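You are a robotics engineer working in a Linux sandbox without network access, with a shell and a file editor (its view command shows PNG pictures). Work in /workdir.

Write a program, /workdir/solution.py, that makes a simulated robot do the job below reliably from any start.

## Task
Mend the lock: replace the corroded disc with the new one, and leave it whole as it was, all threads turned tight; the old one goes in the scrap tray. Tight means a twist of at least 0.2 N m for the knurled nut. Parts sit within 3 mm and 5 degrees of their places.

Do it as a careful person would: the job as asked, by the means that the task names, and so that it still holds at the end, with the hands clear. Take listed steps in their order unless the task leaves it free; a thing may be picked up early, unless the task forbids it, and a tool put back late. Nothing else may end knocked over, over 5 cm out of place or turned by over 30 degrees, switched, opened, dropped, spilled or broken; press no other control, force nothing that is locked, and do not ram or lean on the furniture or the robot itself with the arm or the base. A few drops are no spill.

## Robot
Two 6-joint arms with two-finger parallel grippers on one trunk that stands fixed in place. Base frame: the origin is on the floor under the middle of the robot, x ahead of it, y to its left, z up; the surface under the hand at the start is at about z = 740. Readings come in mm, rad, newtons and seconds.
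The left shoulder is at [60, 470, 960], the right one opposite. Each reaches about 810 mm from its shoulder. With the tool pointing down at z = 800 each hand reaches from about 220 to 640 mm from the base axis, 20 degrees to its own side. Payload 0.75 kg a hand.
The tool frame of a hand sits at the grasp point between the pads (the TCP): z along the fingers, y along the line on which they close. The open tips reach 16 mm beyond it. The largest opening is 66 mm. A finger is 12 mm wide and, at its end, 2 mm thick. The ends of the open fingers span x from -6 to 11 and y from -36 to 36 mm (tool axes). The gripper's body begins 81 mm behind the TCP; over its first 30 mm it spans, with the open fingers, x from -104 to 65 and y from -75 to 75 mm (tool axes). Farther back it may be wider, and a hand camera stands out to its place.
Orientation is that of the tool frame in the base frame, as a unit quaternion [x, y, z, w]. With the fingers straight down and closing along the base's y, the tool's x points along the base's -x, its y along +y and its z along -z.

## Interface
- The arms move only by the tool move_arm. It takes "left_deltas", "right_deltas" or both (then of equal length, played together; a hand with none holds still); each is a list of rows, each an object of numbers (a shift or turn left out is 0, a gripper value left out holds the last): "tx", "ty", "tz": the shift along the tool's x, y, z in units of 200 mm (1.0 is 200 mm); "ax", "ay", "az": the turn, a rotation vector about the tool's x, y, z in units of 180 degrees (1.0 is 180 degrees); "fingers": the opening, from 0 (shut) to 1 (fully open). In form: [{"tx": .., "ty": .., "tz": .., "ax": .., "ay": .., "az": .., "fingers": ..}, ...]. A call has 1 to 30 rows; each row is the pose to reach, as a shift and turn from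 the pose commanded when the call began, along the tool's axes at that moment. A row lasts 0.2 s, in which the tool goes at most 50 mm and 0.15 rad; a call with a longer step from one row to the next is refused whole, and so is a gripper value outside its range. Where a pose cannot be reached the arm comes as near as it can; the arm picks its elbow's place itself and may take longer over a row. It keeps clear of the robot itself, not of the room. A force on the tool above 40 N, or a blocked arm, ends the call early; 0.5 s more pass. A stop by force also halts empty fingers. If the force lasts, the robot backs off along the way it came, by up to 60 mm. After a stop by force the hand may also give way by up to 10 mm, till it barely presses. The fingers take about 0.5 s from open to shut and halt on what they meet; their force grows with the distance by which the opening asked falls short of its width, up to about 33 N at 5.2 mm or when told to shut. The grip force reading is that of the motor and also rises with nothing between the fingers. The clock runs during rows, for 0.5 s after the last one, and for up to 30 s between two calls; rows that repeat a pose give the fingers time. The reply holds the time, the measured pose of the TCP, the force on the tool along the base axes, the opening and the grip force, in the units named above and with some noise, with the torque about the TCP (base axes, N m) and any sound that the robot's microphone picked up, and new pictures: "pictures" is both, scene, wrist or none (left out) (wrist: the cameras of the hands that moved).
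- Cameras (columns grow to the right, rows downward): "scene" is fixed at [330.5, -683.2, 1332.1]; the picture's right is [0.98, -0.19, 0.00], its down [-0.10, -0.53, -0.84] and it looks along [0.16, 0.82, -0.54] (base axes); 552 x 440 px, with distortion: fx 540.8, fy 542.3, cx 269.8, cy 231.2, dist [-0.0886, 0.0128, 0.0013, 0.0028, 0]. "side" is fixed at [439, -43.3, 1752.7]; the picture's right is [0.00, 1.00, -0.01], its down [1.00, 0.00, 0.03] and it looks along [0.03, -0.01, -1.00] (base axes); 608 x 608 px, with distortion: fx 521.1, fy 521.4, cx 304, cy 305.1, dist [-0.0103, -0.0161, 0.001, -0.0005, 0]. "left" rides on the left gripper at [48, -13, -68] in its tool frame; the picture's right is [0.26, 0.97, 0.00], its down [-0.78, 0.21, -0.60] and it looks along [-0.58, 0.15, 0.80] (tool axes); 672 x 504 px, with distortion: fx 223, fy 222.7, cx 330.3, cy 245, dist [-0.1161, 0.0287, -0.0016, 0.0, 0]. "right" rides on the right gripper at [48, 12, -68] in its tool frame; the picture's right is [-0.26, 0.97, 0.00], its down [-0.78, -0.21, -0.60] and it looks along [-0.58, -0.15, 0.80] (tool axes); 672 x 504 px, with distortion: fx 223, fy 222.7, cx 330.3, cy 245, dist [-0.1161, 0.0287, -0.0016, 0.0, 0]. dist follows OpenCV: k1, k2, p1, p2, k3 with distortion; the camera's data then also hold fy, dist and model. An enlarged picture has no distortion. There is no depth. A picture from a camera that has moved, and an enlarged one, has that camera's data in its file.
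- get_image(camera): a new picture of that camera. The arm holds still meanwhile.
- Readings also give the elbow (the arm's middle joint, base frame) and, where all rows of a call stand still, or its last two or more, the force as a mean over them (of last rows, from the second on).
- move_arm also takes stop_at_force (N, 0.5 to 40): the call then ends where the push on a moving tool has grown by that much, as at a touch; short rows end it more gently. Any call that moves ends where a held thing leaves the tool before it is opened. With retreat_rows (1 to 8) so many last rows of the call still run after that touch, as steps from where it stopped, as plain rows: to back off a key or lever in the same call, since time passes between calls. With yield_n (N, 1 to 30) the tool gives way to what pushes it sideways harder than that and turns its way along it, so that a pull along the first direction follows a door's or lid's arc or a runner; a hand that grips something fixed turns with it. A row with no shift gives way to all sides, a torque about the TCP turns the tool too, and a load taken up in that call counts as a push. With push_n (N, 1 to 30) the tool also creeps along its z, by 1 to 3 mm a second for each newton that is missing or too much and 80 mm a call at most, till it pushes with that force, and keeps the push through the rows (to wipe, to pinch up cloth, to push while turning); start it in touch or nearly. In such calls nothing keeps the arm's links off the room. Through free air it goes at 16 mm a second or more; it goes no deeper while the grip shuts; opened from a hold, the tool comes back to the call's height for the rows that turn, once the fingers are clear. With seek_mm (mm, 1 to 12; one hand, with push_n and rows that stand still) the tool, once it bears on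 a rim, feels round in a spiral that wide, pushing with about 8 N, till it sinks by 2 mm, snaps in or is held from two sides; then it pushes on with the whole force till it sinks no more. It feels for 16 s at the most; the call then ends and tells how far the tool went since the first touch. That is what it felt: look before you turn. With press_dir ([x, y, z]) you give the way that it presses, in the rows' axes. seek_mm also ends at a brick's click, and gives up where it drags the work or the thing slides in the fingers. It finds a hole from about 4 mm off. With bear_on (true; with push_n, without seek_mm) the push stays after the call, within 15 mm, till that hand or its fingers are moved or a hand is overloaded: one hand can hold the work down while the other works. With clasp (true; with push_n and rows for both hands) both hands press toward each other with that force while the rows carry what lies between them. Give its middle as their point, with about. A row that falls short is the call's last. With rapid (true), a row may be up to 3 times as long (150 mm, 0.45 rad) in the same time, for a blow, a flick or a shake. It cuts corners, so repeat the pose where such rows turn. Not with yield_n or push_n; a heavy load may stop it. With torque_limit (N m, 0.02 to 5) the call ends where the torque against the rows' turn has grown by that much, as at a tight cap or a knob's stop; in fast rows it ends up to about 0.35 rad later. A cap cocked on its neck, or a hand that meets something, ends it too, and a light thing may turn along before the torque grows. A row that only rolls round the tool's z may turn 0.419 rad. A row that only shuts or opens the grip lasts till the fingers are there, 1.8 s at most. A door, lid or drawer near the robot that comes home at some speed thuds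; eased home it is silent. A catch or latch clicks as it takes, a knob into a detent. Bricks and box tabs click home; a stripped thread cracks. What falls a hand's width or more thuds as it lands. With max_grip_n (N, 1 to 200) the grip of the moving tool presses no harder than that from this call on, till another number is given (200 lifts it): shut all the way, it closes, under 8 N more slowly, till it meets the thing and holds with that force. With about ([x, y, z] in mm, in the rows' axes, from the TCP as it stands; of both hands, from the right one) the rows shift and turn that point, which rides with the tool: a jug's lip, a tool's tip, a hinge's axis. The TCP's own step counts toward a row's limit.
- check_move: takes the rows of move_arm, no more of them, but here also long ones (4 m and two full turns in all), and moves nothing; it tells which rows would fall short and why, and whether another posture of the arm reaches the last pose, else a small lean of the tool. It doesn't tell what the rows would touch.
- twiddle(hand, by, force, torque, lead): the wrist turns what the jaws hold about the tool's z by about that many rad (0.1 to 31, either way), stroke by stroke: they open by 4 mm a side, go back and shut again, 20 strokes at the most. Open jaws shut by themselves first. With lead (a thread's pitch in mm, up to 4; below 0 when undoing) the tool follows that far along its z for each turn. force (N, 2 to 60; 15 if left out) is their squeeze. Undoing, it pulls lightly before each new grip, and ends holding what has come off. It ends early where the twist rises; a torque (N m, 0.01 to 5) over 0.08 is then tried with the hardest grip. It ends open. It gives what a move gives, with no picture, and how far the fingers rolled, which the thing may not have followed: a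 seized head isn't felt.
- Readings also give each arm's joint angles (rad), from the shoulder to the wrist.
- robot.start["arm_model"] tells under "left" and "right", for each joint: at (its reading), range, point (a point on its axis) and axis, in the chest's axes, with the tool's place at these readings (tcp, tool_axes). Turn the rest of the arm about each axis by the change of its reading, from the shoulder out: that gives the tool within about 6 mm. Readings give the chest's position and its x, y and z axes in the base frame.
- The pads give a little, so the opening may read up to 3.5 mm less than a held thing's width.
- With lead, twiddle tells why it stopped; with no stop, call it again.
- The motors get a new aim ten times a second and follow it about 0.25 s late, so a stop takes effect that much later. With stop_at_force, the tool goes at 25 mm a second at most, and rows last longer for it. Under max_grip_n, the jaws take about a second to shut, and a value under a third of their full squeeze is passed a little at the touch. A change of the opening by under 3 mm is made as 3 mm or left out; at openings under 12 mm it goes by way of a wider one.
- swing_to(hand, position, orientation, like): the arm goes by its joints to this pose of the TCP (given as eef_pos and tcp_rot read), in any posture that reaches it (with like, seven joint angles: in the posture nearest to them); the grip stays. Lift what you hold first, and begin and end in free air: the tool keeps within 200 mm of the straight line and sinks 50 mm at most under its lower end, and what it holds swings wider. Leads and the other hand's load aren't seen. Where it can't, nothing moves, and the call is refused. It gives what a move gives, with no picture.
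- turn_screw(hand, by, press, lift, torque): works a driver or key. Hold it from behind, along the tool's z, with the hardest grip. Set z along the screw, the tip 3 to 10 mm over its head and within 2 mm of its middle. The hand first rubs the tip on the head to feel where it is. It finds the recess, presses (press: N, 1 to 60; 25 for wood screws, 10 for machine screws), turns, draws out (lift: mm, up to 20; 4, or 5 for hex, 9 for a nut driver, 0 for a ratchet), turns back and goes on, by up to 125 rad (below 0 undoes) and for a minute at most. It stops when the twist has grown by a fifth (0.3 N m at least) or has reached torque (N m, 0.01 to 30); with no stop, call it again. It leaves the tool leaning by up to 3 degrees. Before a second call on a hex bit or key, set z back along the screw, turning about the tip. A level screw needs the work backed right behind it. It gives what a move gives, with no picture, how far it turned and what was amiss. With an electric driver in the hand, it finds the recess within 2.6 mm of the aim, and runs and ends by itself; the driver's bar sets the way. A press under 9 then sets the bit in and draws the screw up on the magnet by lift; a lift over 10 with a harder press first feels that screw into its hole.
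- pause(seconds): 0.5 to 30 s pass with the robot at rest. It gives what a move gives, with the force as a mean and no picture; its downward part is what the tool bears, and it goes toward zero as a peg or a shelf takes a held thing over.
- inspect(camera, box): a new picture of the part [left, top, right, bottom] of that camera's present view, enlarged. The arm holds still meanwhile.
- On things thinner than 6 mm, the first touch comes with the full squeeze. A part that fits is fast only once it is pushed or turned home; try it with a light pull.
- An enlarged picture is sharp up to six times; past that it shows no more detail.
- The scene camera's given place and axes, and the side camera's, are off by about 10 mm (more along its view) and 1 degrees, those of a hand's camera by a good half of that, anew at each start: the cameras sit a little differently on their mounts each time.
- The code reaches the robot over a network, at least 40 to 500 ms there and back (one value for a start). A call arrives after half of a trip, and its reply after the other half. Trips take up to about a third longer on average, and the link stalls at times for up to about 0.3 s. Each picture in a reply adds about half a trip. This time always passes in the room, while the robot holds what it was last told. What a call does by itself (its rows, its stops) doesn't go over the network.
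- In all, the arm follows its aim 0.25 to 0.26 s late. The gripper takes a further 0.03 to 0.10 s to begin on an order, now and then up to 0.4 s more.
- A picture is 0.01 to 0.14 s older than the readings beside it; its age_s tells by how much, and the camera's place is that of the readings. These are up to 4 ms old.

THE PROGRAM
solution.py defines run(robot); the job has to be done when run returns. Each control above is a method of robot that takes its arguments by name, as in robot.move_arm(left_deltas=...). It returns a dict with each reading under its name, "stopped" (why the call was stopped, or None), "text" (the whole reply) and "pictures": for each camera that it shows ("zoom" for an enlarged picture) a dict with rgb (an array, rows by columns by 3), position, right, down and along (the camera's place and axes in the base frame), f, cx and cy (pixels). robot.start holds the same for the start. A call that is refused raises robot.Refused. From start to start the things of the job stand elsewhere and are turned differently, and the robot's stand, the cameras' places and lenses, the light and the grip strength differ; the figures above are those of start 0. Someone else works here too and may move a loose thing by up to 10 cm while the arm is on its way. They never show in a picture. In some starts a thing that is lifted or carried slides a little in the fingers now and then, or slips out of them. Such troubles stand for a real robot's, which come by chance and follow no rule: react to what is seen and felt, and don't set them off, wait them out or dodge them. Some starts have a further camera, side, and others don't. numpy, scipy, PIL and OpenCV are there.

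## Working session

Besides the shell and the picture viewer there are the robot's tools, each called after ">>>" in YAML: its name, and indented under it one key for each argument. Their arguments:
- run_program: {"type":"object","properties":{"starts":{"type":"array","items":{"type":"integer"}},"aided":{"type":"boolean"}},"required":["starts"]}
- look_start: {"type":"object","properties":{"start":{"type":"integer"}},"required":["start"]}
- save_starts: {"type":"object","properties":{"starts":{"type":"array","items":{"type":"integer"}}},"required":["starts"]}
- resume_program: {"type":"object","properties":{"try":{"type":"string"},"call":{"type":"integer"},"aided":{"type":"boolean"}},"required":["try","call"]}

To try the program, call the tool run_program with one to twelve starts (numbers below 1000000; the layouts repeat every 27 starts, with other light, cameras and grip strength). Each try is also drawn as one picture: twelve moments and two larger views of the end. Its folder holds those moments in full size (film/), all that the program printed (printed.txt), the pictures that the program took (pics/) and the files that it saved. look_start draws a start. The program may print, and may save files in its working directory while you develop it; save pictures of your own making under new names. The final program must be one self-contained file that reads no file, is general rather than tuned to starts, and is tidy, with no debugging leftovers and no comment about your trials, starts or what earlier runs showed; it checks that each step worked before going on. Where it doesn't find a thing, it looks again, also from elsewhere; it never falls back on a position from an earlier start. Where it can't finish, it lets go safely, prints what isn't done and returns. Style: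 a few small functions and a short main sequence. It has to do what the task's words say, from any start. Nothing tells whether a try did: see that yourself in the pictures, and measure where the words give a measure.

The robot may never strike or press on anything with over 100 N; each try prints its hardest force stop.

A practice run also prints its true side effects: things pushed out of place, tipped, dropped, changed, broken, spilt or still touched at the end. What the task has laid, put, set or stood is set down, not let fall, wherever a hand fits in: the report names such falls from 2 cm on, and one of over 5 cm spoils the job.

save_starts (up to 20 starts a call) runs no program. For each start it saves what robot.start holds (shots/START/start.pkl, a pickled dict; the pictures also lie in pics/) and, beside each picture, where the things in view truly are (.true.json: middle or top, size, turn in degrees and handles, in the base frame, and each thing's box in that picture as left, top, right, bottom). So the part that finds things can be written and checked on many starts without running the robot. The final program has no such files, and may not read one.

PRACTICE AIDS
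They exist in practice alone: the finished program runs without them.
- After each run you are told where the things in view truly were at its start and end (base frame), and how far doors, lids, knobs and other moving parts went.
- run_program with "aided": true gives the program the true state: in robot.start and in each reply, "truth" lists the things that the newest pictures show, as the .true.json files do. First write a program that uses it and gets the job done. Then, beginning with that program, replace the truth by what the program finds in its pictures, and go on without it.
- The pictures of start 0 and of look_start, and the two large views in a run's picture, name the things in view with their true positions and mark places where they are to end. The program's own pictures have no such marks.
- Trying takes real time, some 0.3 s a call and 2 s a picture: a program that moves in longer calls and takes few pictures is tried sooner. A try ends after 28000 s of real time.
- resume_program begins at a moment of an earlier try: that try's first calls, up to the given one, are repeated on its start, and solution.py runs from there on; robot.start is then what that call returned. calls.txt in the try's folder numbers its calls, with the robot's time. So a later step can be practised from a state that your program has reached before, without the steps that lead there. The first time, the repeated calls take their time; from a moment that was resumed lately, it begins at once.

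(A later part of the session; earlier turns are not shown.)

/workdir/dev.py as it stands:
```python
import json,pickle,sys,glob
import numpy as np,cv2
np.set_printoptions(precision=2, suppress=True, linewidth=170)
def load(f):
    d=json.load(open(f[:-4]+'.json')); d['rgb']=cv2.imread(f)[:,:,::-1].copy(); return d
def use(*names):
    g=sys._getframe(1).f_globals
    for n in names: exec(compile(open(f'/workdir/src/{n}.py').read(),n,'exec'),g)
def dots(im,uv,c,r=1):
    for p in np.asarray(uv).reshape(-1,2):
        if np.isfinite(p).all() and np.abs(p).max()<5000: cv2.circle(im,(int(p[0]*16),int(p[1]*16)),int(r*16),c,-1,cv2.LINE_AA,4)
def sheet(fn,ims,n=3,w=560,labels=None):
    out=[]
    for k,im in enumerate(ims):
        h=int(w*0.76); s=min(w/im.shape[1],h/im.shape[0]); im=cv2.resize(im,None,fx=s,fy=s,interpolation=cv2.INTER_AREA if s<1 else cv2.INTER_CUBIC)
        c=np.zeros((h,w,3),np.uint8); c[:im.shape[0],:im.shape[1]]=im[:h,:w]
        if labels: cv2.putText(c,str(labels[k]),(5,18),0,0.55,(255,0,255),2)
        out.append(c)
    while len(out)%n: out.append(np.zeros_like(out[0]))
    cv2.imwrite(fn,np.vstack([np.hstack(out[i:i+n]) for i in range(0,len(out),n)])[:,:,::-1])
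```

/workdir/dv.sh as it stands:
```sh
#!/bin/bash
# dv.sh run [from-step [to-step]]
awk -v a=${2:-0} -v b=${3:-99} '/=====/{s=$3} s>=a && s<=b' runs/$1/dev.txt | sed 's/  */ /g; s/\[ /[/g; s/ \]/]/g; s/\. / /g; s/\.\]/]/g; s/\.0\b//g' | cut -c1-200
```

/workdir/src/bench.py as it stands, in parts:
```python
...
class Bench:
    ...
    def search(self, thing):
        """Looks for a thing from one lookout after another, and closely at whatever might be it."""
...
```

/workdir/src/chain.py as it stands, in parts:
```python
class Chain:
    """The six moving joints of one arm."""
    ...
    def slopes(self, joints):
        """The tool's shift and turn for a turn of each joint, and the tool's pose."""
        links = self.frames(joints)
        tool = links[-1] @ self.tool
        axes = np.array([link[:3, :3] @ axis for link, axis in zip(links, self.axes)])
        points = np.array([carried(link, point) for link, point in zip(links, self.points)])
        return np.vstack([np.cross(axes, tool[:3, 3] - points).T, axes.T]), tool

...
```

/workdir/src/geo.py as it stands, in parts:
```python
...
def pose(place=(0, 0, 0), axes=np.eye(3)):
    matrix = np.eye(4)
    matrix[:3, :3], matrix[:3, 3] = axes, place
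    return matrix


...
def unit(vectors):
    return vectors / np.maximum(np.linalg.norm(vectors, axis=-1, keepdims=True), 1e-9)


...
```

```bash
cd /workdir && cat > an30.py <<'E'
from dev import *
use('geo','chain')
np.set_printoptions(precision=1,suppress=True,linewidth=200)
r='runs/'+sys.argv[1]; a,b=int(sys.argv[2]),int(sys.argv[3])
s=pickle.load(open(r+'/start.pkl','rb')); log=pickle.load(open(r+'/log.pkl','rb')); q0=None
for e in log:
    if a<=e['call']<=b and e['kind']=='send':
        ch=Chain(s['arm_model'][e['side']],pose(s['chest position'],np.array(s['chest axes']).T)); ch.tool=ch.tool@pose((3.6,0,16))
        J,T=ch.slopes(e['joints']); d=unit(T[:2,3]-ch.points[1][:2]); t=np.array([-d[1],d[0]])
        if q0 is None: q0=e['joints']; p0=e['read'][:3,3]; print('q',q0.round(2).tolist(),'dz/dq',J[2],'dr/dq',d@J[:2],'dt/dq',t@J[:2],'tool y.r',(T[:2,1]@d).round(2))
        dp=e['read'][:3,3]-p0
        tau=J.T@np.r_[e['force'],1000*e['torque']+np.cross(T[:3,:3]@[-3.6,0,-16],e['force'])]/1000
        print(e['call'],'dp r,t,z',np.array([dp[:2]@d,dp[:2]@t,dp[2]]),'dq',np.round((e['joints']-q0)*1e3).astype(int),'lead',np.round((e['aim']-e['joints'])*1e3).astype(int),'F r,t,z',np.array([e['force'][:2]@d,e['force'][:2]@t,e['force'][2]]),'tau',tau,'w',e['opening'])
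E
python3 an30.py 030_start220 667 680; python3 an30.py 030_start220 797 811;  ./dv.sh 030_start220 12 13 | grep -E "press|hover"
```

```text
q [0.87, 0.86, 1.06, -0.04, 0.85, 0.05] dz/dq [   0.  -624.6 -358.6   -5.6  -76.    -0.1] dr/dq [  -0.  -151.7 -302.8   -3.6 -201.8    0. ] dt/dq [624.6  -1.4  -2.9 164.4  -7.    3.5] tool y.r 0.02
667 dp r,t,z [0. 0. 0.] dq [0 0 0 0 0 0] lead [ 4 -7  3 -4 -6  8] F r,t,z [ 2.6 -0.1  2.3] tau [-0.1 -1.7 -1.4 -0.  -0.5 -0. ] w 23.7
668 dp r,t,z [-0.2  0.1 -2.7] dq [ 0  3  4  0 -7  1] lead [ 4 -6  1 -4 -6  8] F r,t,z [ 1.7 -0.5  1.7] tau [-0.3 -1.2 -1.  -0.1 -0.3  0. ] w 23.7
669 dp r,t,z [ 0.3  1.4 -4.8] dq [ 3  8  1 -2 -9  4] lead [  2  -6   6  -3 -10   5] F r,t,z [ 2.3 -0.   2.5] tau [-0.  -1.7 -1.4  0.  -0.5  0. ] w 23.7
670 dp r,t,z [ 0.5  1.3 -8.9] dq [  2  15   2  -2 -17   4] lead [ 2 -9  7 -3 -8  6] F r,t,z [ 2.2 -0.2  2.1] tau [-0.2 -1.5 -1.3 -0.  -0.4  0. ] w 23.7
671 dp r,t,z [  0.4   1.4 -11.5] dq [  2  17   8  -1 -28   3] lead [ 2 -6  3 -4 -4  6] F r,t,z [ 2.7 -0.7  6.5] tau [-0.5 -4.3 -3.  -0.1 -0.9  0.1] w 23.7
674 dp r,t,z [  0.4   1.4 -11.7] dq [  3  17  10  -5 -30   7] lead [ 1  7  7  1 11  3] F r,t,z [ 5.9 -0.1 13.4] tau [-0.1 -9.2 -6.5 -0.1 -2.1  0. ] w 23.7
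675 dp r,t,z [  0.1   1.6 -11.7] dq [  4  17   9  -6 -27  15] lead [ 1 19 14  2 21 -5] F r,t,z [ 9.1 -0.  11.5] tau [-0.  -8.8 -7.1 -0.  -2.9  0. ] w 23.7
676 dp r,t,z [ -0.6   1.9 -11.9] dq [  5  16  10  -7 -25  17] lead [ 0 32 18  5 32 -7] F r,t,z [13.7  0.1 11.3] tau [ 0.  -9.5 -8.5 -0.1 -3.8  0. ] w 23.7
677 dp r,t,z [ -1.3   1.7 -12.1] dq [  4  17   9  -6 -20  11] lead [ 0 44 26  5 39 -1] F r,t,z [18.1 -0.4 15.8] tau [ -0.2 -12.9 -11.3  -0.3  -4.9  -0.1] w 23.5
678 dp r,t,z [ -4.5   2.  -14.7] dq [ 4 18 11 -3 -9 12] lead [ 0 55 29  3 41 -2] F r,t,z [17.2 -0.  20.8] tau [  0.1 -15.9 -12.9  -0.1  -5.2  -0. ] w 22.5
679 dp r,t,z [ -4.6   2.1 -14.8] dq [ 3 19 10  1 -8 12] lead [ 1 67 36  0 51 -2] F r,t,z [26.6 -0.6 26. ] tau [ -0.3 -20.5 -17.4  -0.   -7.2   0.1] w 22.5
680 dp r,t,z [ -4.7   1.9 -14.4] dq [ 2 18  9  4 -5 14] lead [ 2 80 43 -2 61 -4] F r,t,z [3.6 0.1 3.2] tau [ 0.  -2.3 -2.   0.  -0.7 -0. ] w 22.3
q [0.85, 0.85, 1.07, 0.05, 0.83, -0.05] dz/dq [   0.  -624.7 -360.     7.7  -78.2    0.1] dr/dq [  -0.  -151.1 -304.4    4.9 -200.8   -0.1] dt/dq [624.8   2.    4.  161.4  10.1   3.5] tool y.r -0.01
797 dp r,t,z [0. 0. 0.] dq [0 0 0 0 0 0] lead [ 3 -7  3 -1 -9  6] F r,t,z [1.6 0.2 2.5] tau [ 0.2 -1.6 -1.2  0.1 -0.3  0. ] w 23.7
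798 dp r,t,z [-0.6  0.5 -4.3] dq [ 0  7  2  2 -5 -1] lead [  2  -9   4  -3 -11   7] F r,t,z [-0.5 -0.8  1.9] tau [-0.5 -1.  -0.4 -0.1  0.1  0. ] w 23.7
799 dp r,t,z [-0.3  0.5 -7. ] dq [  1   9   7   0 -16   0] lead [ 2 -7  0 -1 -5  5] F r,t,z [1.4 0.3 2.3] tau [ 0.2 -1.5 -1.1  0.1 -0.3 -0. ] w 23.7
800 dp r,t,z [-0.5  0.8 -9.9] dq [  1  14   7   1 -19   3] lead [ 1 -8  2 -1 -9  2] F r,t,z [ 1.2 -0.4  1.9] tau [-0.3 -1.2 -0.9 -0.  -0.2 -0. ] w 23.7
801 dp r,t,z [ -0.    0.5 -12.4] dq [  1  19   8   0 -26   3] lead [ 2 -8  3  0 -8  2] F r,t,z [ 1.3 -0.3  3.9] tau [-0.2 -2.5 -1.6 -0.  -0.4 -0. ] w 23.7
802 dp r,t,z [  0.4   0.7 -12.5] dq [  2  19   8  -1 -29   3] lead [  1  -3   4   1 -12   1] F r,t,z [-1.4 -0.2  8.9] tau [-0.1 -5.1 -2.5  0.  -0.2 -0. ] w 23.7
805 dp r,t,z [  0.4   0.8 -12.7] dq [  2  18  12   1 -34   2] lead [ 1 10  6 -2  7  2] F r,t,z [-0.2 -1.  14.1] tau [-0.6 -8.9 -5.1 -0.1 -1.2  0. ] w 23.7
806 dp r,t,z [ -0.5   1.  -12.7] dq [  2  17  12   0 -29   3] lead [ 1 24 12 -2 15  1] F r,t,z [ 2.5  0.9 17.2] tau [  0.6 -11.3  -7.1   0.2  -2.   -0. ] w 23.7
807 dp r,t,z [ -0.7   1.1 -12.8] dq [  2  17  13   0 -30   4] lead [ 0 37 17 -3 28  0] F r,t,z [11.2  0.1 18.3] tau [  0.1 -13.4 -10.2   0.1  -3.8  -0. ] w 23.7
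808 dp r,t,z [ -1.6   0.9 -13.4] dq [  1  17  13   1 -26  -4] lead [ 1 49 23 -6 37  8] F r,t,z [13.1  0.2 16.1] tau [  0.2 -12.4 -10.    0.2  -4.   -0.1] w 23.5
809 dp r,t,z [ -4.5   1.1 -15. ] dq [  2  17  16  -2 -15  -8] lead [ 0 61 26 -4 40 12] F r,t,z [14.1  0.1 17.8] tau [  0.2 -13.7 -11.    0.   -4.5  -0.2] w 22.5
810 dp r,t,z [ -4.5   1.  -15.1] dq [  3  17  15  -5 -15  -7] lead [ 0 73 33 -2 52 11] F r,t,z [24.  -0.8 24. ] tau [ -0.4 -18.9 -16.   -0.1  -6.7  -0.2] w 22.5
811 dp r,t,z [ -4.3   0.9 -14.8] dq [  4  17  15 -10 -15  -1] lead [-1 86 39  1 64  5] F r,t,z [ 1.6 -0.6  3.6] tau [-0.4 -2.3 -1.5 -0.1 -0.4 -0. ] w 22.5
[542] ===== 12 press on knob 1 t None real 1157
[564] hover [-0.4 1.5 -3.4] [1.7 -2.4 1.4]
[571] press [1.1 -1 15.8] False
[572] press [-3.3 3.5 14.7] False
[573] press [-0.5 0.6 19.2] False
[574] press [4 -3.4 27] True
[580] ===== 13 press on knob 2 t None real 1217
[600] hover [1.2 -1.3 1.8] [-3.3 3.9 1.3]
[610] hover [0.9 -0.2 1.7] [1.6 -1 1.4]
[618] press [3.1 -3.6 12.2] False
[619] press [5.3 -5.4 16.2] True
```

```bash
cd /workdir && cat > an31.py <<'E'
from dev import *
use('geo','chain')
np.set_printoptions(precision=2,suppress=True,linewidth=200)
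R=[]
for ri,r in enumerate(sorted(glob.glob('runs/030_*'))):
    s=pickle.load(open(r+'/start.pkl','rb')); log=pickle.load(open(r+'/log.pkl','rb'))
    calls={int(l.split(']')[0][1:]) for l in open(r+'/dev.txt') if '] press ' in l}
    for e in log:
        if e['kind']=='send' and e['call'] in calls:
            ch=Chain(s['arm_model'][e['side']],pose(s['chest position'],np.array(s['chest axes']).T)); ch.tool=ch.tool@pose((3.6,0,16))
            J,T=ch.slopes(e['joints']); d=unit(T[:2,3]-ch.points[1][:2]); t=np.array([-d[1],d[0]])
            tq=1000*e['torque']+np.cross(T[:3,:3]@[-3.6,0,-16],e['force'])
            tau=J.T@np.r_[e['force'],tq]/1000
            R.append([ri,e['call'],*(e['aim']-e['joints'])*1e3,*-tau,e['force'][:2]@d,e['force'][2],tq[:2]@t/1000,-J[2,4]])
R=np.array(R); print(len(R))
for j in (1,2,4):
    print(j,np.polyfit(R[:,2+j],R[:,8+j],1)*[1000,1],np.corrcoef(R[:,2+j],R[:,8+j])[0,1].round(2),[int(np.polyfit(R[R[:,0]==k,2+j],R[R[:,0]==k,8+j],1)[0]*1000) for k in np.unique(R[:,0])])
A=np.c_[R[:,[3,4,6]],np.ones(len(R))]
for j in (9,10,12,14,15,16):
    c=np.linalg.lstsq(A,R[:,j],rcond=None)[0]; print(j,c*[1000,1000,1000,1],(R[:,j]-A@c).std().round(2))
print(R[:40,[0,1,3,4,6,14,15,16,17]])
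E
python3 an31.py
```

```text
155
1 [168.3    6.19] 0.92 [164, 169, 187, 177, 169, 161, 191, 124, 129, 169]
2 [306.71   3.8 ] 0.88 [344, 291, 264, 323, 631, 234, 406, 248, 128, 327]
4 [116.62   0.38] 0.93 [117, 112, 118, 134, 131, 89, 128, 142, 113, 110]
9 [138.72  69.02   0.37   6.16] 1.35
10 [ 45.09 111.33  99.26   3.36] 1.22
12 [-34.7   80.49 112.47   0.43] 0.51
14 [-100.79  295.86  400.13   -0.26] 3.2
15 [ 321.31   -3.05 -194.65   10.49] 2.03
16 [-0.99 -0.04 -0.28  0.04] 0.17
[[   0.    571.      9.79    0.05    0.49    1.49   15.8     0.19    8.98]
 [   0.    572.     20.16    6.8    -1.02   -4.8    14.7    -0.28    8.6 ]
 [   0.    573.     31.89   10.02    1.34   -0.77   19.2    -0.03    8.62]
 [   0.    574.     43.96    8.27   11.01    5.25   27.      0.16    9.18]
 [   0.    618.      5.46   11.83   -3.6     4.74   12.2     0.15   30.94]
 [   0.    619.     20.33    7.46   10.69    7.57   16.2     0.13   31.5 ]
 [   0.    674.      6.51    6.56   11.17    5.88   13.4     0.13   76.65]
 [   0.    675.     18.76   13.54   21.02    9.08   11.5    -0.16   76.22]
 [   0.    676.     31.73   18.49   31.55   13.7    11.3    -0.21   75.67]
 [   0.    677.     43.83   25.59   39.13   18.12   15.8    -0.09   74.82]
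 [   0.    678.     54.79   28.93   41.06   17.24   20.8    -0.17   71.87]
 [   0.    679.     66.76   35.95   51.26   26.63   26.      0.07   71.68]
 [   0.    735.      9.81    2.21    1.23   -4.71   11.9    -0.08   72.48]
 [   0.    736.     21.59   10.14    8.49   -3.38   13.9    -0.21   71.76]
 [   0.    737.     35.91   12.24   20.84    3.17   17.     -0.11   71.42]
 [   0.    738.     48.93   16.65   32.77    7.63   17.8    -0.21   71.22]
 [   0.    739.     59.26   25.99   35.2    13.96   19.5    -0.13   69.57]
 [   0.    740.     70.74   31.29   41.06   12.7    28.4    -0.14   68.07]
 [   0.    741.     83.32   37.16   51.13   20.83   27.9    -0.14   67.84]
 [   0.    805.     10.47    6.44    6.78   -0.22   14.1    -0.09   79.15]
 [   0.    806.     23.61   12.36   15.02    2.49   17.2    -0.17   78.28]
 [   0.    807.     36.55   17.16   28.44   11.22   18.3    -0.12   78.22]
 [   0.    808.     48.65   22.92   37.34   13.07   16.1    -0.17   77.26]
 [   0.    809.     61.23   26.35   39.79   14.12   17.8    -0.3    74.7 ]
 [   0.    810.     73.21   32.85   51.63   23.98   24.     -0.02   74.64]
 [   0.    866.     13.36    3.34    6.07   -0.55   12.3    -0.12   73.04]
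 [   0.    867.     25.84   10.39   12.72    0.63   12.3    -0.32   72.15]
 [   0.    868.     38.03   16.17   25.17   13.88   20.2     0.24   72.15]
 [   0.    869.     49.37   24.65   33.     13.37   19.9    -0.03   71.58]
 [   0.    870.     60.01   24.39   41.94   16.49   19.4    -0.16   69.34]
 [   0.    949.     13.21    4.7    11.25    0.21   13.1    -0.17   79.54]
 [   0.    950.     26.27    9.34   23.48    4.07   18.3    -0.12   79.18]
 [   0.    951.     38.     18.14   30.81   14.83   15.6     0.13   78.41]
 [   0.    952.     50.45   23.13   34.2    12.01   16.8    -0.19   76.28]
 [   0.    953.     60.27   29.61   41.82   16.62   20.3    -0.04   74.84]
 [   0.   1050.     15.94    7.29    8.97    4.51   16.2     0.27   83.04]
 [   0.   1051.     27.4    13.55   19.79   10.17   13.2     0.12   82.28]
 [   2.    620.     14.81    0.49   10.36    2.6    11.9     0.22   38.  ]
 [   2.    621.     22.64    5.63   16.45    6.99   11.8     0.11   37.49]
 [   2.    655.      9.5     6.49    2.      0.64   13.9    -0.04   37.35]]
```

```bash
cd /workdir && cat > an32.py <<'E'
import re,glob,sys
for r in sorted(glob.glob(f'runs/{sys.argv[1]}_*')):
    last=ex=None; out=[]; n=0; step=0
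    for l in open(r+'/dev.txt'):
        if '=====' in l: step=int(l.split()[2]); n=0
        g=re.findall(r'\[([^\]]*)\]',l)
        if 'off seat' in l: last=(float(g[2].split()[2]),re.search(r' y(-?[\d.]+) t',l)); 
        if 'hover' in l: n+=1
        if 'examine' in l: ex=re.search(r' y(-?[\d.]+) t',l)
        if 'CHECK' in l:
            k=l.split('CHECK ')[1].split()[0]; m=float(l.split(']')[2].split()[0])
            T=lambda x:'?' if x is None else round(float(x.group(1))+90)
            out.append(f"{k}x{n} {last[0]:.1f}/{T(last[1])}>{m:.1f}/{T(ex)}" if k in('knob','new') else f'{k}x{n}'); n=0
    print(r[-3:],' | '.join(out))
E
python3 an32.py 030; ./dv.sh 030_start227 11 11 | grep -v sight | head -60; ./dv.sh 030_start221 9 9 | head
```

```text
220 newx1 1.0/1>0.8/1 | coverx1 | nutx2 | knobx1 1.8/2>1.5/2 | knobx2 0.9/1>0.5/1 | knobx7 -0.8/-2>-6.4/-8 | knobx3 -0.0/-1>-10.6/-12 | knobx5 -0.1/-2>-1.2/-2
221 
222 newx2 -0.7/-1>-0.4/-1 | coverx1 | nutx1 | knobx1 1.7/2>1.5/2 | knobx1 1.1/1>0.8/1 | knobx1 1.7/2>11.8/12 | knobx1 1.0/2>2.0/2
223 newx1 0.6/0>0.2/0 | coverx1 | nutx1 | knobx2 1.5/1>1.0/1 | knobx1 1.4/3>2.4/3 | knobx4 0.1/3>2.2/3
224 newx2 -0.2/0>-0.2/0 | coverx1 | nutx1 | knobx1 0.7/1>2.4/2 | knobx1 0.5/1>0.5/1 | knobx3 -0.4/1>4.4/6 | knobx3 -0.1/1>1.0/2
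225 newx1 -0.6/-1>-0.5/-1 | coverx1 | nutx1 | knobx3 0.9/1>0.8/1 | knobx7 0.2/1>1.1/2 | knobx1 1.5/3>2.1/3
226 newx1 0.1/0>0.3/0 | coverx1 | nutx1 | knobx3 -0.5/1>-1.5/-1 | knobx2 0.6/2>1.1/2 | knobx2 -0.2/1>-0.6/1
227 newx1 0.6/0>0.4/0 | coverx1
228 newx2 0.8/1>0.6/1 | coverx1 | nutx2 | knobx1 1.0/1>1.5/2 | knobx1 0.4/2>1.2/2 | knobx2 -0.2/-1>-2.9/-4
229 newx1 0.2/0>0.2/0 | coverx3 | nutx3 | knobx9 0.5/1>0.3/0 | knobx1 1.3/2>1.9/2 | knobx2 -0.2/-2>-1.0/-2
230 newx3 -0.3/0>-0.2/0 | coverx1 | nutx2 | knobx4 0.1/1>0.3/1 | knobx1 0.7/2>1.7/2 | knobx2 -0.6/1>0.6/1
231 newx2 0.1/0>0.1/0 | coverx1 | nutx6 | knobx3 0.3/1>0.6/1 | knobx2 0.2/2>1.7/2 | knobx10 3.8/7>6.6/8 | knobx1 0.6/3>8.6/10 | knobx2 0.5/2>2.0/3
[344] ===== 11 screw the nut tight t None real 723
[351] examine nut up 0.93 [0 0.3 2.8] [0.8 0.4 0] at [326.9 -217.6 741.7] -59.6 T[324 -218 747] z740 y19 t0
[353] examine nut up 0.89 [-0.8 -0.1 0.2] [1.1 0.8 -0] at [326.1 -217.7 741.9] -59.6 T[324 -218 747] z740 y19 t0
[354] landed [-0.8 -0.2 -0.1]
[358] load nut 0.98 1 [0.9 0.1 -0.6] [0.8 0.6 -0] w 26.3
[365] load nut 0.99 1 [-0.1 -0.2 0.1] [-0.1 0 -0] w 25.9
[365] off seat [-0.5 0.5 28.7] [-0.2 -0.8 0] [-0.3 -0.4 0.3] T[470 -49 822] z815 y81 t2
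[366] hover [-1.1 -0.5 -1.3] [-2.9 -3.3 4.3]
[371] load nut 1 1 [-0.6 -0.6 0.2] [-4.4 4 0] w 25.2
[371] off seat [2.8 3.2 8.5] [-4 3.8 0.1] [1.2 1 10.7] T[472 -46 806] z797 y75 t8
[375] !! right t 635.3 [468.3 -52.4 801.8] F [-4.4 -3.3 -0.4] w 10.4 stopped in row 4 (right hand): the held thing left the tool; the commanded pose is now the measured one []
[375] TROUBLE the right arm was stopped: stopped in row 4 (right hand): the held thing left the tool; the commanded pose is now the measured one
[384] examine nut up 0.13 [3.7 4.7 -1.3] [-0.3 -1.2 -0] at [472.6 -46.7 793.7] 0.5 T[461 -36 797] z790 y75 t0
[388] candidate nut 0.68 [250 -126] was [468.9 -51.3]
[389] examine nut side 0.04 [7.7 -3.3 -2.4] [0 0 -14.9] at [257.7 -129.3 736.6] -14.4 T[461 -36 797] z790 y75 t0
[389] candidate nut 0.46 [502 -116] was [468.9 -51.3]
[390] examine nut side 0.51 [-2 3 -5.2] [0.1 -0.5 25.4] at [500 -113 733.7] 25.9 T[461 -36 797] z790 y75 t0
[390] candidate nut 0.6 [252 -8] was [468.9 -51.3]
[391] examine nut side 0.05 [0 -6.5 2.6] [-0 0 -0.5] at [252 -14.5 741.6] 0 T[461 -36 797] z790 y75 t0
[391] candidate nut 0.59 [250 -100] was [468.9 -51.3]
[392] examine nut side 0.05 [1.6 10.2 -3.2] [-0.1 -0 -165.2] at [251.6 -89.8 735.8] -164.7 T[461 -36 797] z790 y75 t0
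[392] candidate nut 0.58 [250 -52] was [468.9 -51.3]
[393] examine nut side 0.11 [1.7 11.2 -5.6] [0.1 -0 164.8] at [251.7 -40.8 733.4] 165.3 T[461 -36 797] z790 y75 t0
[396] candidate nut 0.4 [504 -114] was [468.9 -51.3]
[397] examine nut side 0.49 [-5.8 -2.3 3.6] [1.1 1.1 -89.2] at [498.2 -116.3 742.6] -88.7 T[461 -36 797] z790 y75 t0
[397] candidate nut 0.74 [494 474] was [468.9 -51.3]
[398] examine nut up 0 [-11.7 3.4 1.2] [0 0 0] at [482.3 477.4 740.1] 0.5 T[461 -36 797] z790 y75 t0
[398] candidate nut 0.19 [516 -14] was [468.9 -51.3]
[399] examine nut side 0.64 [-1 3.5 -3.6] [-0.2 0.3 58] at [515 -10.5 735.3] 58.6 T[461 -36 797] z790 y75 t0
[399] grasp nut left inf 59 0.4
[399] TROUBLE no hand gets at the nut
[404] candidate nut 0.67 [250 -124] was [515 -10.5]
[405] examine nut side 0.08 [3.4 -7.9 -0.5] [0.1 0.1 119.7] at [253.4 -131.9 738.5] 178.3 T[461 -36 797] z790 y75 t0
[405] candidate nut 0.45 [502 -118] was [515 -10.5]
[406] examine nut side 0.56 [-8.4 2.3 7] [-0.2 0.2 -44.4] at [493.6 -115.7 746] 14.2 T[461 -36 797] z790 y75 t0
[406] grasp nut left inf 14 0.4
[406] TROUBLE no hand gets at the nut
[411] candidate nut 0.67 [256 -74] was [493.6 -115.7]
[412] examine nut side 0.04 [-2.1 7.9 4.7] [-0 -0 -45] at [253.9 -66.1 743.6] -30.8 T[461 -36 797] z790 y75 t0
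[412] candidate nut 0.67 [744 -6] was [493.6 -115.7]
[413] examine nut side 0.35 [-9 8.9 -0.1] [0.1 -0.1 76.1] at [735 2.9 738.9] 90.3 T[461 -36 797] z790 y75 t0
[413] candidate nut 0.38 [498 -122] was [493.6 -115.7]
[414] examine nut side 0.54 [-2.8 2.2 -3.7] [-0.1 0 79] at [495.2 -119.8 735.3] 93.2 T[461 -36 797] z790 y75 t0
[414] candidate nut 0.6 [256 -48] was [493.6 -115.7]
[415] examine nut up 0 [-3.1 12.4 -3.5] [0 0 -0] at [252.9 -35.6 735.5] 14.2 T[461 -36 797] z790 y75 t0
[415] candidate nut 0.59 [258 -22] was [493.6 -115.7]
[416] examine nut side 0.02 [-5 -8.1 3.6] [-0 -0 -105] at [253 -30.1 742.6] -90.8 T[461 -36 797] z790 y75 t0
[419] candidate nut 0.32 [504 -114] was [493.6 -115.7]
[420] examine nut side 0.6 [-0 4.9 -4.5] [0 -0 -5.4] at [504 -109.1 734.5] 8.8 T[461 -36 797] z790 y75 t0
[420] grasp nut left inf 9 0.4
[420] TROUBLE no hand gets at the nut
[425] candidate nut 0.67 [744 -10] was [504 -109.1]
[426] examine nut side 0.33 [-8.9 12.1 1.2] [0.1 -0 75.9] at [735.1 2.1 740.1] 84.7 T[461 -36 797] z790 y75 t0
[426] candidate nut 0.66 [256 -78] was [504 -109.1]
[427] examine nut side 0.01 [-5.4 12.1 -1.2] [0 0 -90] at [250.6 -65.9 737.8] -81.2 T[461 -36 797] z790 y75 t0
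[427] candidate nut 0.41 [498 -122] was [504 -109.1]
[428] examine nut side 0.59 [-4.5 2.2 -2.2] [1 -1 78.2] at [493.5 -119.8 736.8] 87 T[461 -36 797] z790 y75 t0
[428] grasp nut left inf 87 0.4
[428] TROUBLE no hand gets at the nut
[433] candidate nut 0.68 [256 -78] was [493.5 -119.8]
[249] ===== 9 put on the new disc t None real 544
[249] grasp new disc left 0.6 -67 0.15
[249] grasp new disc left 13.9 -22 0.45
[253] examine new disc up 0.94 [1.6 0.1 -3.8] [0.1 -0.3 -57.6] at [549.6 16.1 736] -57.6 T[553 17 746] z740 y-146 t0
[253] grasp new disc left inf 145 0.4
[253] TROUBLE no hand gets at the new disc
[255] grasp new disc left inf 145 0.4
[255] TROUBLE no hand gets at the new disc
[257] grasp new disc left inf 145 0.4
[257] TROUBLE no hand gets at the new disc
```

```bash
cd /workdir; ls; wc -l src/*.py; cat mk.sh; cat src/hand.py
```

```text
__pycache__
an1.py
an10.py
an11.py
an12.py
an13.py
an14.py
an15.py
an16.py
an17.py
an18.py
an19.py
an2.py
an20.py
an21.py
an22.py
an23.py
an24.py
an25.py
an26.py
an27.py
an28.py
an29.py
an3.py
an30.py
an31.py
an32.py
an4.py
an5.py
an6.py
an7.py
an8.py
an9.py
bak
dev.py
dv.sh
ed.py
kin.py
list2.py
list_starts.py
mk.sh
mm.py
mont.py
old
pics
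plot.py
runs
shots
solution.py
src
start0
tr.py
v
   302 src/bench.py
    55 src/chain.py
    85 src/chart.py
    70 src/dev2.py
    39 src/devlog.py
    14 src/e0.py
    19 src/e1.py
    37 src/e10.py
    18 src/e11.py
    26 src/e12.py
    20 src/e13.py
    20 src/e14.py
     9 src/e15.py
    21 src/e16.py
    16 src/e17.py
    28 src/e18.py
    12 src/e19.py
    19 src/e2.py
    31 src/e3.py
    44 src/e4.py
    10 src/e5.py
    15 src/e6.py
    22 src/e7.py
    21 src/e8.py
    10 src/e9.py
   170 src/edges.py
    37 src/exp_base.py
   103 src/geo.py
   266 src/hand.py
   419 src/job.py
    57 src/marks.py
   161 src/parts.py
  2176 total
#!/bin/bash
# dev build; extra arguments are lines appended
cd /workdir/src; cat geo.py edges.py marks.py parts.py chart.py chain.py hand.py bench.py job.py dev2.py > ../solution.py
for l in "$@"; do echo "$l" >> ../solution.py; done
python3 -m pyflakes ../solution.py 2>/dev/null | grep -v redefinition; python3 -m py_compile ../solution.py


TIPS = pose((3.6, 0, 16))
WRIST, REACH = 216.0, 584.0
ROW_KEYS = ("tx", "ty", "tz", "ax", "ay", "az")
FULL_OPENING = 66.0
STIFFNESS = np.array([250, 250, 300, 30, 30, 10]) * 1000.0
# How far (mrad) each joint's aim has to lead it, backward and forward, to get it over its friction and its load:
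# a fixed part, and one for every 100 mm that the upper arm, the forearm and the hand reach out.
LEADS = np.array([[(-2.5, 0, 0, 0), (-13, -9.5, -5, -0.8), (-9.6, 0, -1, -1.7), (-3, 0, 0, 0), (-4.4, 0, 0, -1), (-4, 0, 0, 0)],
                  [(2.5, 0, 0, 0), (6, -2.6, -2.1, -1.6), (5.6, 0, -2, -4.1), (3, 0, 0, 0), (3.4, 0, 0, -2.1), (4, 0, 0, 0)]])


class Trouble(Exception):
    """A step did not work."""


def hull(opening):
    """Points on the outside of a hand: fingers, body, bracket and camera."""
    fingers = [(x, side * (opening / 2 + 3 + 0.47 * back), -back) for back in (0, 10, 20, 35, 55, 74)
               for x in (-6 - 0.37 * back, 0, 6 + 0.2 * back) for side in (-1, 1)]
    body = [(x, y, -97) for x in (-40, 0, 40) for y in (-75, -40, 0, 40, 75)]
    bracket = [(x, y, z) for x, z in ((-70, -97), (-108, -97), (-145, -125)) for y in (-30, 0, 30)]
    camera = [(x, y, z) for x, z in ((30, -88), (56, -72), (75, -100)) for y in (-32, -16, 0, 16, 32)]
    return np.array(fingers + body + bracket + camera, float)


class Hand:
    """One arm with its camera. Poses are those of the point between the fingertips, as it truly lies."""

    def __init__(self, robot, side):
        start = robot.start
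        self.robot, self.side = robot, side
        self.chain = Chain(start["arm_model"][side], pose(start["chest position"], np.array(start["chest axes"]).T))
        self.chain.tool = self.chain.tool @ TIPS
        self.shoulder = self.chain.points[1]
        self.bones = np.linalg.norm(np.diff(self.chain.points[[1, 2, 4]], axis=0), axis=1)
        self.note(start)
        self.aim, self.bias = self.joints.copy(), np.zeros((2, 6))
        self.lens = View(start["pictures"][side])
        self.mount = self.read_mount = inverse(self.lens.read) @ self.read
        self.error = np.zeros(6)
        self.part = self.load = None
        self.adrift = False

    def note(self, reply):
        axes = Rotation.from_quat(reply[self.side + "_tcp_rot"]).as_matrix()
        self.note_pose(pose(reply[self.side + "_eef_pos"], axes) @ TIPS,
                       np.array(reply[self.side + "_joint angles"])[Chain.MOVING])
        self.opening = reply[self.side + "_grip_width"]
        self.force = np.array(reply[self.side + "_force"])
        self.torque = np.array(reply[self.side + "_torque"])
        self.text = reply.get("text", "")

    def note_pose(self, read, coarse):
        fine = self.chain.solve(read, coarse)
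        self.read, self.joints = read, coarse if fine is None or np.abs(fine - coarse).max() > 0.05 else fine

    def arm(self, place):
        """From the shoulder to the wrist."""
        return place[:3, 3] - WRIST * place[:3, 2] - self.shoulder

    def swivel(self, place):
        """The turn about the vertical from straight ahead to where the arm points."""
        x, y = unit(self.arm(place)[:2])
        return np.array([[x, -y, 0], [y, x, 0], [0, 0, 1]])

    def twist(self, place):
        """How far the hand is turned about the vertical from where the arm points."""
        return yaw_of(self.swivel(place).T @ -place[:3, :3])

    def truly(self, read):
        shift, twist = self.error.reshape(2, 3) @ self.swivel(read).T
        return pose(read[:3, 3] + shift, turn(twist) @ read[:3, :3])

    def as_read(self, true):
        read = true
        for _ in range(3):
            shift, twist = self.error.reshape(2, 3) @ self.swivel(read).T
            read = pose(true[:3, 3] - shift, turn(-twist) @ true[:3, :3])
        return read

    def correct(self, true, read):
        self.error = (gap(read, true).reshape(2, 3) @ self.swivel(read)).ravel()

    @property
    def now(self):
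        return self.truly(self.read)

    @property
    def eye(self):
        return self.now @ inverse(self.mount)

    @property
    def holding(self):
        return self.part is not None and self.opening > self.part.kind.width / 2

    def strain(self, goal):
        """How awkward a pose is for the arm; infinite out of reach, and where the wrist would be straight."""
        if np.linalg.norm(self.arm(goal)) > REACH + 30 or abs(self.twist(goal)) > 1.95:
            return np.inf
        read, (upper, fore) = self.as_read(goal), self.bones
        arm = self.arm(read)
        span, out = np.linalg.norm(arm), np.linalg.norm(arm[:2])
        if span > REACH or out < 190:
            return np.inf
        forearm = np.arctan2(arm[2], out) - np.arccos((span ** 2 + fore ** 2 - upper ** 2) / (2 * span * fore))
        bend = wrapped(forearm - np.arctan2(read[2, 2], read[:2, 2] @ arm[:2] / out))
        if bend < 0.3:
            return np.inf
        return self.twist(goal) ** 2 + (max(span - REACH + 30, 0) / 12) ** 2 + (max(0.55 - bend, 0) / 0.12) ** 2

    def leads(self, joints):
        """The least and the greatest lead of each joint in this posture."""
        links = self.chain.frames(joints)
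        places = [carried(links[k], self.chain.points[k]) for k in (1, 2, 4)] + [(links[-1] @ self.chain.tool)[:3, 3]]
        reaches = np.diff(places, axis=0)[:, :2] @ unit((places[2] - places[0])[:2]) / 100
        return np.sort(LEADS @ np.r_[1, reaches] / 1000 + self.bias, axis=0)

    def obey(self, call, aim, **arguments):
        """Makes a call that moves the arm to this aim. After a stop, the commanded pose is unknown."""
        try:
            reply = call(**arguments)
        except self.robot.Refused as refusal:
            raise Trouble(f"the {self.side} arm refused a move: {refusal}")
        self.note(reply)
        self.aim = np.array(aim)
        LOG(self, 'send', reply)  # DEV
        if reply["stopped"]:
            self.aim, self.adrift = self.joints.copy(), True
            raise Trouble(f"the {self.side} arm was stopped: {reply['stopped']}")
        if self.part is not None and not self.holding:
            raise Trouble(f"the {self.part.kind.name} slipped out of the {self.side} hand")

    def send(self, aims, opening=None, **options):
        """Plays these joint aims, one a row."""
        back = TIPS @ inverse(self.chain.pose(self.aim))
        rows = []
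        for aim in aims:
            step = gap(np.eye(4), back @ self.chain.pose(aim) @ inverse(TIPS))
            rows.append(dict(zip(ROW_KEYS, (step / ([200] * 3 + [np.pi] * 3)).tolist())))
            if opening is not None:
                rows[-1]["fingers"] = min(1.0, opening / FULL_OPENING)
        self.obey(self.robot.move_arm, aims[-1], **{self.side + "_deltas": rows}, **options)

    def easy_aim(self, joints):
        return joints + self.leads(joints).mean(0)

    def swing(self, aim):
        """Goes by the joints to this aim, which is then known to be the commanded one."""
        tool = self.chain.pose(aim) @ inverse(TIPS)
        self.obey(self.robot.swing_to, aim, hand=self.side, position=tool[:3, 3].tolist(),
                  orientation=Rotation.from_matrix(tool[:3, :3]).as_quat().tolist(), like=np.insert(aim, 2, 0).tolist())
        self.adrift = False

    def joints_for(self, goal, near, slack=0.0):
        """Joint angles for a pose, which may be drawn in toward the shoulder by slack to get within reach."""
        read = self.as_read(goal)
        arm = self.arm(read)
        read[:2, 3] -= unit(arm[:2]) * np.clip(np.linalg.norm(arm) - REACH - 10, 0, slack)
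        joints = self.chain.solve(read, near)
        if joints is None or joints[2] < 0.3:
            raise Trouble(f"the {self.side} arm does not reach {goal[:3, 3].round()}")
        return joints

    def course(self, goals, pace, spin):
        """Joint angles, one set a row, along straight lines through these poses."""
        course, start = [self.joints], self.now
        for goal in goals:
            step = gap(start, goal)
            rows = int(np.ceil(1.3 * max(np.linalg.norm(step[:3]) / pace, np.linalg.norm(step[3:]) / spin, 0.5)))
            for share in np.arange(1, rows + 1) / rows:
                eased = share - 0.6 * np.sin(2 * np.pi * share) / (2 * np.pi) if rows > 2 else share
                course.append(self.joints_for(between(start, goal, eased), course[-1], 40 * (share < 1)))
            start = goal
        return np.array(course)

    def aims_along(self, course):
        """Aims that lead each joint through a course by as much as it trails."""
        lead, aims = np.clip(self.aim - self.joints, *self.leads(self.joints)), []
        for before, joints in zip(course, course[1:]):
            low, high = self.leads(joints)
            wanted = np.clip(lead + (joints - before) * 500 * (high - low), low, high)
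            if np.abs(wanted - lead)[1] > 0.02 or not aims:
                aims.append(before + lead + 0.75 * (wanted - lead))
            lead = wanted
            aims.append(joints + lead)
        return aims

    def move(self, *goals, pace=25.0, spin=0.09, opening=None, free=True, **options):
        """Goes through these poses; free means that nothing is touched, so that the arm shows how it trails."""
        course = self.course(goals, pace, spin)
        aims = self.aims_along(course)
        aims = list(short_steps(self.chain, self.aim, aims + aims[-1:] * 2 * free, 0.4 if options.get("rapid") else 0.14))
        for first in range(0, len(aims), 30):
            self.send(aims[first:first + 30], opening, **options)
        if free and not self.adrift:
            pushed = np.isclose(self.aim - course[-1], self.leads(course[-1]))
            late = np.clip(course[-1] - self.joints, -0.01, 0.01) * (0.1, 0.25, 0.15, 0, 0.1, 0)
            self.bias = np.clip(self.bias + pushed * late, -0.012, 0.012)

    def lower(self, goal):
        """Goes on straight down in short steps, to the height of this pose or till something bears the hand."""
        free = self.force[2]
        for _ in range(int((self.now[2, 3] - goal[2, 3]) / 2.5) + 4):
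            above = self.now[2, 3] - goal[2, 3]
            if above < 0.7 or self.force[2] > free + 3.5:
                return
            step = np.linalg.solve(self.chain.slopes(self.joints)[0], np.r_[-UP * np.clip(above, 1.5, 3), 0, 0, 0])
            self.send([self.aim + step] * 3)

    def push_down(self, newtons):
        """Presses harder by about this much without going sideways."""
        self.send([self.aim + self.chain.slopes(self.joints)[0][:3].T @ (-newtons * UP) / STIFFNESS] * 2)

    def grip(self, opening, force=200):
        self.send([self.aim] * 3, opening, max_grip_n=force)

    def look(self, points=None, margin=0):
        """A picture from this hand, enlarged round these points of the room."""
        if points is None:
            view = View(self.robot.get_image(camera=self.side)["pictures"][self.side])
        else:
            size = self.lens.size
            spots = np.clip(self.lens.pixels(carried(inverse(self.eye), points)), 0, size)
            low, high = spots.min(0) - margin, spots.max(0) + margin
            half = size * np.clip(((high - low) / size).max(), 1 / 6, 0.62) / 2
            middle = np.clip((low + high) / 2, half, size - half)
            box = [int(edge) for edge in (*middle - half, *middle + half)]
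            view = View(self.robot.inspect(camera=self.side, box=box)["pictures"]["zoom"])
        self.note_pose(view.read @ self.read_mount, self.joints)
        LOG(self, 'look', view)  # DEV
        return view

    def fingers(self):
        return fingers_in_view(self.mount, self.opening)

    def in_the_way(self):
        """The fingers and what they hold, as things that hide others."""
        if self.part is None:
            return self.fingers()
        return self.fingers() + [([self.part.kind.bulk(3)], self.mount @ self.load)]

    def find_fingers(self):
        """Learns how the camera sits on the hand, from the fingertips in its picture."""
        edges = finger_edges(self.opening)
        view = self.look(carried(self.now, edges[:, :3]), 40)
        start, _ = best_shift(view, self.mount, edges, lattice((17, 14, 20), 1.5), 4)
        mount, share = fit(view, start, lambda seen, reach: edge_matches(view, seen, edges, reach),
                           [10] * 3 + [0.005] * 3, (8, 5, 3, 2))
        if share > 0.8:
            self.mount = mount
        DRAW(view, mount, edge_matches(view, mount, edges, 2), f'fingers {share:.2f} {inverse(mount)[:3,3]}')  # DEV
        return share > 0.8

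    def see_load(self):
        """Measures how the part lies in the fingers; tells whether it shows there as it should."""
        kind = self.part.kind
        view = self.look(carried(self.now @ self.load, block(*np.minimum(kind.size[:2] + 5, 48), 0, kind.size[2])), 10)
        for reach in (4, 12):
            seen, share, clear = fit_part(view, self.mount @ self.load, kind, self.fingers(), reach, 0.04)
            NOTE_LOAD(self, view, seen, share, clear)  # DEV
            if share > 0.5:
                self.load = inverse(self.mount) @ seen
                return True
        return False
```

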